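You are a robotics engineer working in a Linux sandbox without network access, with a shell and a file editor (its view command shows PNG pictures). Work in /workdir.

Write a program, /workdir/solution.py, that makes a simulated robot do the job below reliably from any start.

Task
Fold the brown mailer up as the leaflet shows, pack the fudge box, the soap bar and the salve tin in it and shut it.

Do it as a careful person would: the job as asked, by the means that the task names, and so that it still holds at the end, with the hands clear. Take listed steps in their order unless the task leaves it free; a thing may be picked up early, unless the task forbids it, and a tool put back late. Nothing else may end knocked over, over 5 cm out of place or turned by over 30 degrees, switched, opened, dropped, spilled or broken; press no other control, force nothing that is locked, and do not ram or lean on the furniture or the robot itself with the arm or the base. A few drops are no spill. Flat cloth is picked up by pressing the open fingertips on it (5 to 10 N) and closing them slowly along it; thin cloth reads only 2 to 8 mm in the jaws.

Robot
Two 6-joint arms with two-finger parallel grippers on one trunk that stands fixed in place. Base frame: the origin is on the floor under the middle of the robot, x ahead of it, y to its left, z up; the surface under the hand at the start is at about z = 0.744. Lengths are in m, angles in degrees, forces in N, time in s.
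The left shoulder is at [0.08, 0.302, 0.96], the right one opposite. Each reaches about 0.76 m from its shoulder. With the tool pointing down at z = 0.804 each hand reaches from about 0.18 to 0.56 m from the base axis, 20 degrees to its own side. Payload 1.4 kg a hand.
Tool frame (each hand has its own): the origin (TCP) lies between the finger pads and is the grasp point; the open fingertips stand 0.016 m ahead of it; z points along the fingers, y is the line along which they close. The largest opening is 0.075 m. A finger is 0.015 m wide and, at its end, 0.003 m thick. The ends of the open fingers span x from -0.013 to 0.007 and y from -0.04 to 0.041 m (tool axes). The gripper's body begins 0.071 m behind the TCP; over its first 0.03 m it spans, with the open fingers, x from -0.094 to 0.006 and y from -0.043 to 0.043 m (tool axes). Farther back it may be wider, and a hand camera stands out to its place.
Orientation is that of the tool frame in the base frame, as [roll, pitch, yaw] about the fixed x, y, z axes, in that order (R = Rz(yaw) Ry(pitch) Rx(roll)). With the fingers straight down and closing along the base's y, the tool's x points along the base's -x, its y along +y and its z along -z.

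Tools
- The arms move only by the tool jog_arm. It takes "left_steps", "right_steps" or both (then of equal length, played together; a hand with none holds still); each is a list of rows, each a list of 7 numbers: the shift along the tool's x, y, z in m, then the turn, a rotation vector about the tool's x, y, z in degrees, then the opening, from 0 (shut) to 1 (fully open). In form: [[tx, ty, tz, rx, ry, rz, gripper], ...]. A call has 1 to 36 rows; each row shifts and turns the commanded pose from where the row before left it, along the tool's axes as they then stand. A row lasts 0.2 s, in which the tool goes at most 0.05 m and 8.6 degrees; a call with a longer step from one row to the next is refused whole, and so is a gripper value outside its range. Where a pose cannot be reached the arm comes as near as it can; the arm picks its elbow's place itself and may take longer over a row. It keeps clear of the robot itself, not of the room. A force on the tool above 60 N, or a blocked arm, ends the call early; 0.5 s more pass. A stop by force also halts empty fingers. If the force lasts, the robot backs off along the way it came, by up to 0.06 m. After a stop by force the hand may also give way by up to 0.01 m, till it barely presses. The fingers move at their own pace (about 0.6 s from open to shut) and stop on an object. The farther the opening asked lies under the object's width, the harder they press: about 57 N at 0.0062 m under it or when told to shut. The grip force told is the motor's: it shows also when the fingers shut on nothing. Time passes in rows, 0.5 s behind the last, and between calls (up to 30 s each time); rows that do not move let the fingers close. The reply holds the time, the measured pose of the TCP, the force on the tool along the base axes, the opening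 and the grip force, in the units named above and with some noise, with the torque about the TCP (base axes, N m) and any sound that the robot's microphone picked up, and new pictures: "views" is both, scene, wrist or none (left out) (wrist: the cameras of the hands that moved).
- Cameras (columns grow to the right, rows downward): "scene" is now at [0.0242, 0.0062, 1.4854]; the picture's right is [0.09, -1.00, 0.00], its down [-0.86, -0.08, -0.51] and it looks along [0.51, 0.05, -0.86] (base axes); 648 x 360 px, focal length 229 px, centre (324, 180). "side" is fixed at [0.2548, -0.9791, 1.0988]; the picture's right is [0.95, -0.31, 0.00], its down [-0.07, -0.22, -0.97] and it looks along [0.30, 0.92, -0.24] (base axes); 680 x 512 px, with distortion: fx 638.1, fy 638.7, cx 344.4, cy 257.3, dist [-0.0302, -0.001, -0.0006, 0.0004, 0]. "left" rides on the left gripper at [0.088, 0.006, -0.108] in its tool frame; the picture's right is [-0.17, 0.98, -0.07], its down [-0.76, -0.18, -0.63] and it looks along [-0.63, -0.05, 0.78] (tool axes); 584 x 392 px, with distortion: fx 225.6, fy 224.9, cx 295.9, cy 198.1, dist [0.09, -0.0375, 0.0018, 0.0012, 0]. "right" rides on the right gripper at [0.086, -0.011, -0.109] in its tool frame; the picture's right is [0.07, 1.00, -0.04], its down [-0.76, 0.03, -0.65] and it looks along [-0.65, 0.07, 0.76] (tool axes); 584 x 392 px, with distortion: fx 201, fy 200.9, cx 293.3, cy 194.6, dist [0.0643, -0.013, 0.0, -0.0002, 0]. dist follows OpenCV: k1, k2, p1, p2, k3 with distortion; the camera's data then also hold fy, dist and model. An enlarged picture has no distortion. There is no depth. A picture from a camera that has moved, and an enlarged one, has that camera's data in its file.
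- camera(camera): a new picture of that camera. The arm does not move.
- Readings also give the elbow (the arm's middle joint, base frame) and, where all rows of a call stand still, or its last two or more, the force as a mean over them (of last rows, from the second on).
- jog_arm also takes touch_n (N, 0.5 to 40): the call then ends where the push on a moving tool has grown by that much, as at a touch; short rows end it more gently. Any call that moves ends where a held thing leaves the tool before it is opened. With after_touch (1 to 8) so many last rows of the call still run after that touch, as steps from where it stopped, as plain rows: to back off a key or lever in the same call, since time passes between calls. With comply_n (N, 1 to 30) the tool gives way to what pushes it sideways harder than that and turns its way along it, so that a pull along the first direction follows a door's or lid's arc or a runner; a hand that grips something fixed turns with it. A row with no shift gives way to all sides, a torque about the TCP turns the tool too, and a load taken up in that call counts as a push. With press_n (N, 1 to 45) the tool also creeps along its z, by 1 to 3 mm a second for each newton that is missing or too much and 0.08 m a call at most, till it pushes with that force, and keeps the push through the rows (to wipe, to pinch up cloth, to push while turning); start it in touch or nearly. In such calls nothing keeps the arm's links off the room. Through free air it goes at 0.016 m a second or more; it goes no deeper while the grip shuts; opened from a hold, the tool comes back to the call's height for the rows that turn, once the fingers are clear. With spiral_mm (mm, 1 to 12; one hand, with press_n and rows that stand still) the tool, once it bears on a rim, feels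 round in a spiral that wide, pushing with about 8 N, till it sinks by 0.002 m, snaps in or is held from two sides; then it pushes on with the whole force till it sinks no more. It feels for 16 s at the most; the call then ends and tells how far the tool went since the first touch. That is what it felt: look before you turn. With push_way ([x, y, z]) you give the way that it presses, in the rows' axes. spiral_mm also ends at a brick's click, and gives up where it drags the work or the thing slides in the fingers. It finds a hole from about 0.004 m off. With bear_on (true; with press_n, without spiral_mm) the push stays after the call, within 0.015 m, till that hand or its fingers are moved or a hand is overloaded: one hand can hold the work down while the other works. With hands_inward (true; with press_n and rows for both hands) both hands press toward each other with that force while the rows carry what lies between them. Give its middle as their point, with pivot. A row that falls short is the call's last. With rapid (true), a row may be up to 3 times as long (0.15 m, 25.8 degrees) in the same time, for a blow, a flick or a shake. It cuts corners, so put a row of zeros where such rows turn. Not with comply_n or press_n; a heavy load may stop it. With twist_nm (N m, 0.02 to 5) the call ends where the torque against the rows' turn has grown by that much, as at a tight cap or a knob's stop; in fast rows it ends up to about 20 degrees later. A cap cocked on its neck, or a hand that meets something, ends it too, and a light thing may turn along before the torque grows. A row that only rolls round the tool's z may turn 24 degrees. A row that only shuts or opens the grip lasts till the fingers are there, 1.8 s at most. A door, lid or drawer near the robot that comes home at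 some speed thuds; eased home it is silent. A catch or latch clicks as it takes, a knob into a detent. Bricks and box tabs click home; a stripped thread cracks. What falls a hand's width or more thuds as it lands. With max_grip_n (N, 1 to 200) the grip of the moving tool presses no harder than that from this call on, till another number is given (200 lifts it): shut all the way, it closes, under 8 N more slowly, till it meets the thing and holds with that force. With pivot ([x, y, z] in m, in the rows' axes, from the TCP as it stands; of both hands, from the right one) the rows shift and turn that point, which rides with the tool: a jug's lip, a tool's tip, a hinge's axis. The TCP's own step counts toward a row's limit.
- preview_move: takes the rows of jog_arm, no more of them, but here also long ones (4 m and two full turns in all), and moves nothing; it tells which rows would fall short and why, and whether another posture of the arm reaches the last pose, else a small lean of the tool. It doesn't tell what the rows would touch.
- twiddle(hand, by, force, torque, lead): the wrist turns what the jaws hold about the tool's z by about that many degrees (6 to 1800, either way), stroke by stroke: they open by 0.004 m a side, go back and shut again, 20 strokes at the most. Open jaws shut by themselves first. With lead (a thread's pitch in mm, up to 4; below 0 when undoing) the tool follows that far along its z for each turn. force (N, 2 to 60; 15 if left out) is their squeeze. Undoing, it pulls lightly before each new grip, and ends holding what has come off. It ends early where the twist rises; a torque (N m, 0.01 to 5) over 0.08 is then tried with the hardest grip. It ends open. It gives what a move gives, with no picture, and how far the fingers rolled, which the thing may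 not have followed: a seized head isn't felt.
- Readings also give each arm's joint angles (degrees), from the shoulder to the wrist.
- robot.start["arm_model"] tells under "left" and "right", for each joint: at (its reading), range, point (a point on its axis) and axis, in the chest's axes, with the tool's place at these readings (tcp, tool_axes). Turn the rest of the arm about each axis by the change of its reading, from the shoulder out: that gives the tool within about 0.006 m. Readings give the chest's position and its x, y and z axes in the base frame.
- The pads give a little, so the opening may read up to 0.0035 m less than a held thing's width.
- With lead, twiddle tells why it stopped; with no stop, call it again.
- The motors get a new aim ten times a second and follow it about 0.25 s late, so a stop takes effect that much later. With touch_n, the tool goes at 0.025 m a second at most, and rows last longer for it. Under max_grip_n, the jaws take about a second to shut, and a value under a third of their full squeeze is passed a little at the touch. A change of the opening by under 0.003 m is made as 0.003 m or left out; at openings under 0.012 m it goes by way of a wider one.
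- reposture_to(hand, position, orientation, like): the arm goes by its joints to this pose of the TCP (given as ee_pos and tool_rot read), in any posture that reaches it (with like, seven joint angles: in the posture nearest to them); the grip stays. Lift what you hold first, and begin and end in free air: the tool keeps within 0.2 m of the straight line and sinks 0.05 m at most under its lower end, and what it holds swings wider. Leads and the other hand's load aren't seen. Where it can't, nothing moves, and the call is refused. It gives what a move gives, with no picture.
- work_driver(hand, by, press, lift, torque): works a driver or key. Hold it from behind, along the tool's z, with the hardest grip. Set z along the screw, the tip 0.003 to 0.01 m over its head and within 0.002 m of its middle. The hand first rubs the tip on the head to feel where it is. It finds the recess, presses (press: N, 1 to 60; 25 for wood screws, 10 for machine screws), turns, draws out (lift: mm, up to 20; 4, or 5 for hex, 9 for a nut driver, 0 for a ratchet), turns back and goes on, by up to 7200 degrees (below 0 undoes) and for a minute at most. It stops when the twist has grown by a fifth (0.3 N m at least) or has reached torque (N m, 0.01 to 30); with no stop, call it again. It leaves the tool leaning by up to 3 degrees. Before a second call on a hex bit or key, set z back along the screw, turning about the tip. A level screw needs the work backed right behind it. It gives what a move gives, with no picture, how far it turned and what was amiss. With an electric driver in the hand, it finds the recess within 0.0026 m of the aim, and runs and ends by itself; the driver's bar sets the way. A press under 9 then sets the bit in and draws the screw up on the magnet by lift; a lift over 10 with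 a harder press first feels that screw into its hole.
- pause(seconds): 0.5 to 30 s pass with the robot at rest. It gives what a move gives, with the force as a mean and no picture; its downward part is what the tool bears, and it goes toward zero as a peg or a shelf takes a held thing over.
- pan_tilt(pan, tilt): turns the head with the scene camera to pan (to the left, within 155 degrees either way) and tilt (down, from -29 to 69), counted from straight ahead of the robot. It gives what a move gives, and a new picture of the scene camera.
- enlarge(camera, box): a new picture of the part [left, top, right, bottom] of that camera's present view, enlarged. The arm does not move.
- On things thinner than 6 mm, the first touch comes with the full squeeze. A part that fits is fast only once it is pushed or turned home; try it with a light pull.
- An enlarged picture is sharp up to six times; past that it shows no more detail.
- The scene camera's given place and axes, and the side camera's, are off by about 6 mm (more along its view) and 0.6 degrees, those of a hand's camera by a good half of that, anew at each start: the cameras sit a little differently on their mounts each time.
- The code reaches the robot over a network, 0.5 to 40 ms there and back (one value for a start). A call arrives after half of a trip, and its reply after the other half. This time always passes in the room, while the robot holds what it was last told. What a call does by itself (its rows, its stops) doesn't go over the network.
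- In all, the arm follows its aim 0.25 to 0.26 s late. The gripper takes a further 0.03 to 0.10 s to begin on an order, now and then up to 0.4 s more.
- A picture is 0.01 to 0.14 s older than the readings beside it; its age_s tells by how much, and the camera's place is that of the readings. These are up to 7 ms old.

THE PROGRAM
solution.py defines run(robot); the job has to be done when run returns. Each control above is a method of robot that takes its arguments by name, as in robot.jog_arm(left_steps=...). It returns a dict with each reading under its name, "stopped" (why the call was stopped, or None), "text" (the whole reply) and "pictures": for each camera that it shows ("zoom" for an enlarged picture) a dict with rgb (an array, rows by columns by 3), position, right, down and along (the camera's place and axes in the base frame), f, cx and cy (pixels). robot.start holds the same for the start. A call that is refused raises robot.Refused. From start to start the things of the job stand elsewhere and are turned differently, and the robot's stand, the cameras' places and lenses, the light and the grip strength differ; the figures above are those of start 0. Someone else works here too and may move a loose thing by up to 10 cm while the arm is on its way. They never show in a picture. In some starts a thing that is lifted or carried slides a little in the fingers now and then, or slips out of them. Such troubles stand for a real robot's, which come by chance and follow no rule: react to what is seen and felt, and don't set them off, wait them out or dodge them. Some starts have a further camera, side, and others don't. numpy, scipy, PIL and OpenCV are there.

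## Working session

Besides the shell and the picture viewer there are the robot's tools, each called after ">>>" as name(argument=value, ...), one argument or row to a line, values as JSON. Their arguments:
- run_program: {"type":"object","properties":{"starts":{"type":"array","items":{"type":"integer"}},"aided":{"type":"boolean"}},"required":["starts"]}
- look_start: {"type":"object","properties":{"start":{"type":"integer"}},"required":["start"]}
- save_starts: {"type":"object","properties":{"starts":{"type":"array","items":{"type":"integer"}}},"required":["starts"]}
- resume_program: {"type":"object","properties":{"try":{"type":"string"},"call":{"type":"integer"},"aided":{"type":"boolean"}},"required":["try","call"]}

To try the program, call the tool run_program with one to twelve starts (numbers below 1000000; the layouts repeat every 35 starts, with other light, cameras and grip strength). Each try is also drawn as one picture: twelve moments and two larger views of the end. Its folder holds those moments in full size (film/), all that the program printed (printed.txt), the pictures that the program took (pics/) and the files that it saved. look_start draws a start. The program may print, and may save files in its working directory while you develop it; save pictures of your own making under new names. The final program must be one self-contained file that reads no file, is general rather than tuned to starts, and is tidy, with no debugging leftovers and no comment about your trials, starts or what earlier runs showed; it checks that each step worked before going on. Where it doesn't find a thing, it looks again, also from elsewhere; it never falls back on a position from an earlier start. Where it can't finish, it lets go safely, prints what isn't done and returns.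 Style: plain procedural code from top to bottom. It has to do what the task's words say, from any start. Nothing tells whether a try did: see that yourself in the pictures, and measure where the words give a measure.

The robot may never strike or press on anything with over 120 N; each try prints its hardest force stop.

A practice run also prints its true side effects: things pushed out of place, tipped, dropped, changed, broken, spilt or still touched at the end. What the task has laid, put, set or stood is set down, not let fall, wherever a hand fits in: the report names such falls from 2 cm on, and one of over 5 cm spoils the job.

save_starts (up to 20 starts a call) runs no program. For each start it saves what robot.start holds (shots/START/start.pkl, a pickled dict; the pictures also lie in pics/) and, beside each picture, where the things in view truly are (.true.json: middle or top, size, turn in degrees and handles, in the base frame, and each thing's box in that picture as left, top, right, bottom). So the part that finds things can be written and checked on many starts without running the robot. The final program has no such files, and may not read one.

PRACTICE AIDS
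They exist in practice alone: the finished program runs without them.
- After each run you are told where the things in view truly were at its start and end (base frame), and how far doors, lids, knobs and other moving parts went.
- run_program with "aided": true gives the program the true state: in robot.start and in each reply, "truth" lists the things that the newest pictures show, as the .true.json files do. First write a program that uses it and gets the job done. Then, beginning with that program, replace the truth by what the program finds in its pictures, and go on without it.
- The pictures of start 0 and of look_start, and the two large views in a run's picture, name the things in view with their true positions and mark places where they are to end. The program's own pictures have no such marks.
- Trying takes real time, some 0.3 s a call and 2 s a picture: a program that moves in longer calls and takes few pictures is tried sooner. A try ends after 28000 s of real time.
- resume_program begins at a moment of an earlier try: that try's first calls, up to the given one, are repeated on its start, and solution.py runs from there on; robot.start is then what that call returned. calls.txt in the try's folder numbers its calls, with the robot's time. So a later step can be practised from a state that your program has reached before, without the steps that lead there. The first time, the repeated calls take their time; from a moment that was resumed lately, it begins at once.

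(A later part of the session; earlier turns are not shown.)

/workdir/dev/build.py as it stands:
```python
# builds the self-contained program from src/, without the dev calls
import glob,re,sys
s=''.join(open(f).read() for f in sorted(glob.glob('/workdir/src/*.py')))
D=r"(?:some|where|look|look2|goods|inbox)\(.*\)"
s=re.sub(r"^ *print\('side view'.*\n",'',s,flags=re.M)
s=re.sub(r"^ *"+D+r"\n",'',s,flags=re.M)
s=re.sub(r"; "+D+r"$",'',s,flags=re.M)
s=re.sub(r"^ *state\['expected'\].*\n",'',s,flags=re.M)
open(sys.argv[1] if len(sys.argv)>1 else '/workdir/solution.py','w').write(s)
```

```bash
cd /workdir && python3 dev/build.py && cmp solution.py hist/185.py && python3 -m py_compile solution.py && grep -n "pickle\|DEV\|print(\|open(\|truth\|where(\|look(\|look2\|some(\|inbox\|expected'\]" solution.py | cut -c1-170; echo ---; grep -n "#" solution.py | grep -v -- "-----" | cut -c1-200; echo ---; awk 'length>135' solution.py | wc -l; grep -B4 -A5 "grasp False\|open 48.4 F 3.8" runs/185_start*/log.txt | cut -c1-190
python3 - <<'E'
import ast,builtins
src=open('/workdir/solution.py').read(); t=ast.parse(src)
names=[n.id for n in ast.walk(t) if isinstance(n,ast.Name) and isinstance(n.ctx,ast.Load)]
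stored={n.id for n in ast.walk(t) if isinstance(n,ast.Name) and isinstance(n.ctx,ast.Store)}|{n.name for n in ast.walk(t) if isinstance(n,(ast.FunctionDef,ast.ExceptHandler))}|{a.arg for n in ast.walk(t) if isinstance(n,ast.arguments) for a in n.args+n.kwonlyargs+[x for x in (n.vararg,n.kwarg) if x]}|{(a.asname or a.name) for n in ast.walk(t) if isinstance(n,(ast.Import,ast.ImportFrom)) for a in n.names}
print('undefined',set(names)-stored-set(dir(builtins))); print('unused',{s for s in stored if s and s not in names})
E
```

```text
470:    points[:, 2] = np.where(((camera[:3, 3] - points) * outward).sum(1) > 0, 0, CARD)
477:    score = np.where((inner > 0.05) & (outer < -0.05), inner - outer, 0)
649:    card = np.where(card > 0, card * before_table(picture, camera), card * ~hidden * np.clip(rgb.max(2) / 20, 0, 1))
653:    return card, np.where(beside_arm, 0, np.tanh(rough / 0.12) - 0.45).astype(np.float32)
852:    doubt = np.where(region & (ringed > 0.3), doubt + 30 * np.maximum(0.8 - ringed, 0) ** 2, np.inf)
887:    blocked = np.uint8((blueness < np.where(rgb[..., 0] > wall[0], 0.62, 0.33)) & ~blank & (top.cumsum(0) > 16))
1999:            print(f'Trouble in {STEPS[done][1]}: {trouble}')
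2004:                print(f'Trouble in drawing back: {trouble}')
2006:        print('Not done: ' + ', '.join(words for _, words in STEPS[done:]) + '.')
---
102:STIFFNESS = np.array([80, 80, 80, 10, 10, 10.0])    # of the joints' servos, N m / rad
103:FLEX = 0.08                                         # what the links give, as a share of what the servos give
767:# Usual size; colour as in tints(), and how much it varies; the grip in N, and whether a harder one spoils it.
1053:HUB = np.array([0.396, 0.036])     # where the middle of the blank lies while it is turned
1103:MIDDLE = mm(0, 60, 0)      # the flat blank's centre of friction
1104:SPREAD = 0.141             # how far from there the friction acts, in the mean
1559:ROLL_AT, ROLL_PITCH = 20, 40     # where along a side wall the hand rolls it, and how far it leans off the lid
1615:    else:   # a wall that has been rolled before is limp, and the outer finger has to stand it up first
1920:    gape = (light < 0.6 * np.percentile(light, 75)).sum()    # mm of dark wedge along a lid that stands ajar
1942:            state['folds']['tuck'] = min(state['folds']['tuck'], 75)    # free, a crease springs back at least so far
---
1
runs/185_start211/log.txt-64 t=70 see fudge box ('fudge box', array([423., 398.]), 76, array([92., 43.]), 2.5)
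runs/185_start211/log.txt-67 t=71 see soap bar ('soap bar', array([ 423., -230.]), -16, array([71., 46.]), 0.1)
runs/185_start211/log.txt-70 t=72 see salve tin ('salve tin', array([623., 461.]), 97, array([50., 50.]), 4.1)
runs/185_start211/log.txt-73 t=76 see soap bar ('soap bar', array([ 422., -231.]), -15, array([70., 45.]), -0.1)
runs/185_start211/log.txt:76 t=81 grasp False soap seen 45.3 order 35.3 open 34.9 F 0.0
runs/185_start211/log.txt-77 t=83 pick soap bar None
runs/185_start211/log.txt-80 t=85 see soap bar ('soap bar', array([ 369., -202.]), -16, array([71., 46.]), 0.2)
runs/185_start211/log.txt-83 t=89 see soap bar ('soap bar', array([ 369., -203.]), -15, array([70., 45.]), -0.1)
runs/185_start211/log.txt-86 t=94 grasp True soap seen 45.2 order 35.2 open 46.4 F 5.8
runs/185_start211/log.txt-87 t=95 pick soap bar ('right', 46.4)
--
runs/185_start220/log.txt-82 t=80 pick soap bar ('left', 44.1)
runs/185_start220/log.txt-85 t=85 set True [355. 407.]
runs/185_start220/log.txt-93 t=86 see soap bar ('soap bar', array([359., 399.]), 162, array([67., 43.]), 6.9)
runs/185_start220/log.txt-96 t=92 see fudge box ('fudge box', array([654., 100.]), -39, array([91., 43.]), 3.9)
runs/185_start220/log.txt:103 t=104 grasp True fudg seen 42.7 order 47.9 open 48.4 F 3.8
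runs/185_start220/log.txt-105 t=108 pick fudge box None
runs/185_start220/log.txt-108 t=111 see fudge box ('fudge box', array([657.,  92.]), 141, array([97., 45.]), 2.1)
runs/185_start220/log.txt-111 t=116 see fudge box ('fudge box', array([655.,  99.]), -39, array([92., 43.]), 4.5)
runs/185_start220/log.txt-136 t=158 grasp True fudg seen 42.7 order 44.8 open 43.7 F 2.5
runs/185_start220/log.txt-137 t=159 pick fudge box ('left', 43.7)
undefined set()
unused {'_', 'run'}
```

```bash
cd /workdir && cp solution.py best.py; md5sum solution.py
```

```text
bdea564a81e78d97d660a1887a012a81  solution.py
```

>>> run_program(
  starts=[223,224,225,226,227,228,229,230,231,232,233,234],
)

```text
start 223: the simulator could not run this start; take another

start 224: the simulator could not run this start; take another

start 225: the simulator could not run this start; take another

start 226: the simulator could not run this start; take another

start 227: the simulator could not run this start; take another

start 228: the simulator could not run this start; take another

start 229: the simulator could not run this start; take another

start 230: the simulator could not run this start; take another

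start 231: the simulator could not run this start; take another

start 232: the simulator could not run this start; take another

start 233: the simulator could not run this start; take another

start 234: the simulator could not run this start; take another
```

```bash
cd /workdir; ls -d runs/18[5-9]* | tr '\n' ' '; echo; ls -la runs/186* 2>/dev/null | head -20; df -h /workdir /tmp | cat; free -g; du -sh runs; ps aux --sort=-rss | head -5 | cut -c1-150
```

```text
runs/185_start211 runs/185_start212 runs/185_start213 runs/185_start214 runs/185_start215 runs/185_start216 runs/185_start217 runs/185_start218 runs/185_start219 runs/185_start220 runs/185_start221 runs/185_start222 
Filesystem      Size  Used Avail Use% Mounted on
/dev/vda        252G   11G   71G  14% /
/dev/vda        252G   11G   71G  14% /
               total        used        free      shared  buff/cache   available
Mem:               3           0           3           0           0           3
Swap:              0           0           0
8.9G	runs
USER       PID %CPU %MEM    VSZ   RSS TTY      STAT START   TIME COMMAND
root         1  0.2  0.3  62628 12648 ?        S<Ll Jan05   0:59 /process_api --firecracker-init --addr 0.0.0.0:2024 --max-ws-buffer-size 32768 --bloc
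agent     4924  0.0  0.1   5652  4616 ?        Ss   Jan05   0:00 bash /dev/fd/3
agent     6625  0.0  0.1   7112  4212 ?        R    05:28   0:00 ps aux --sort=-rss
```

>>> run_program(
  starts=[235],
)

```text
start 235: the program ran to its end; ended at 947 s after 614 calls; force stops 0; side effects: none; picture: runs/187_start235/film.png
truly, at the start (base frame, m): brown mailer middle [0.413, -0.044, 0.743], turned -162.0 degrees; fudge box middle [0.322, 0.108, 0.752], turned 45.0 degrees; brown mailer inside top [0.414, -0.048, 0.745], turned -162.0 degrees; soap bar middle [0.474, 0.319, 0.751], turned 177.0 degrees; salve tin middle [0.299, -0.495, 0.751], turned 51.0 degrees; brown mailer right back ear middle [0.326, -0.168, 0.743], turned to 0.0 degrees (shut 90.0, open 0.0); brown mailer right lid wing middle [0.365, -0.252, 0.743], turned to 0.0 degrees (shut 90.0, open 0.0); brown mailer front wall middle [0.384, 0.042, 0.743], turned to 0.0 degrees (shut 90.0, open 0.0); brown mailer back wall middle [0.442, -0.131, 0.743], turned to -0.0 degrees (shut 90.0, open 0.0); brown mailer right front ear middle [0.27, 0.003, 0.743], turned to -0.0 degrees (shut 90.0, open 0.0); brown mailer right outer wall middle [0.289, -0.086, 0.743], turned to -0.0 degrees (shut 90.0, open 0.0); brown mailer right wall top middle [0.255, -0.097, 0.743], turned to -0.0 degrees (shut 90.0, open 0.0); brown mailer lid middle [0.47, -0.217, 0.743], turned to -0.0 degrees (shut 90.0, open 0.0); brown mailer right inner wall middle [0.221, -0.108, 0.743], turned to -0.0 degrees (shut 90.0, open 0.0); brown mailer left front ear middle [0.5, 0.079, 0.743], turned to -0.0 degrees (shut 90.0, open 0.0); brown mailer tuck flap middle [0.497, -0.299, 0.743], turned to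 -0.0 degrees (shut 90.0, open 0.0)
truly, at the end (base frame, m): brown mailer middle [0.407, -0.002, 0.743], turned -90.0 degrees; fudge box middle [0.407, 0.052, 0.755], turned 0.0 degrees; brown mailer inside top [0.411, -0.002, 0.745], turned -90.0 degrees; soap bar middle [0.409, -0.057, 0.754], turned -177.0 degrees; salve tin middle [0.405, -0.007, 0.754], turned 156.0 degrees
truly, parts that move: brown mailer right back ear turns from 90 (shut) to 0 (open) degrees: 0 at the start, -71.8 to 151.8 on the way, 89.5 at the end; brown mailer right lid wing turns from 90 (shut) to 0 (open) degrees: 0 at the start, 0 to 159 on the way, 91.5 at the end; brown mailer front wall turns from 90 (shut) to 0 (open) degrees: 0 at the start, 0 to 160.6 on the way, 89.4 at the end; brown mailer back wall turns from 90 (shut) to 0 (open) degrees: -0 at the start, -0 to 161.8 on the way, 90.9 at the end; brown mailer right front ear turns from 90 (shut) to 0 (open) degrees: -0 at the start, -76.2 to 162.7 on the way, 89.5 at the end; brown mailer right outer wall turns from 90 (shut) to 0 (open) degrees: -0 at the start, -0 to 90.4 on the way, 89.6 at the end; brown mailer right wall top turns from 90 (shut) to 0 (open) degrees: -0 at the start, -0.4 to 98.4 on the way, 92.3 at the end; brown mailer lid turns from 90 (shut) to 0 (open) degrees: -0 at the start, -17.6 to 91.4 on the way, 91.4 at the end
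```

```bash
cd /workdir; md5sum solution.py best.py; cat runs/187_start235/printed.txt; cat dev/ends.py
```

```text
bdea564a81e78d97d660a1887a012a81  solution.py
bdea564a81e78d97d660a1887a012a81  best.py
import cv2,glob,sys,numpy as np
ims=[]
for d in sorted(glob.glob(f'/workdir/runs/{sys.argv[1]}_*')):
    im=cv2.imread(sorted(glob.glob(d+'/pics/*_right.png'),key=lambda f:int(f.split('/')[-1].split('_')[0]))[-1])[20:330,130:470].copy()
    cv2.putText(im,d.split('start')[1],(5,22),0,0.7,(255,255,255),2); ims.append(im)
ims+=[0*ims[0]]*(-len(ims)%4)
cv2.imwrite('/workdir/pics/m.png',np.vstack([np.hstack(ims[i:i+4]) for i in range(0,len(ims),4)]))
```

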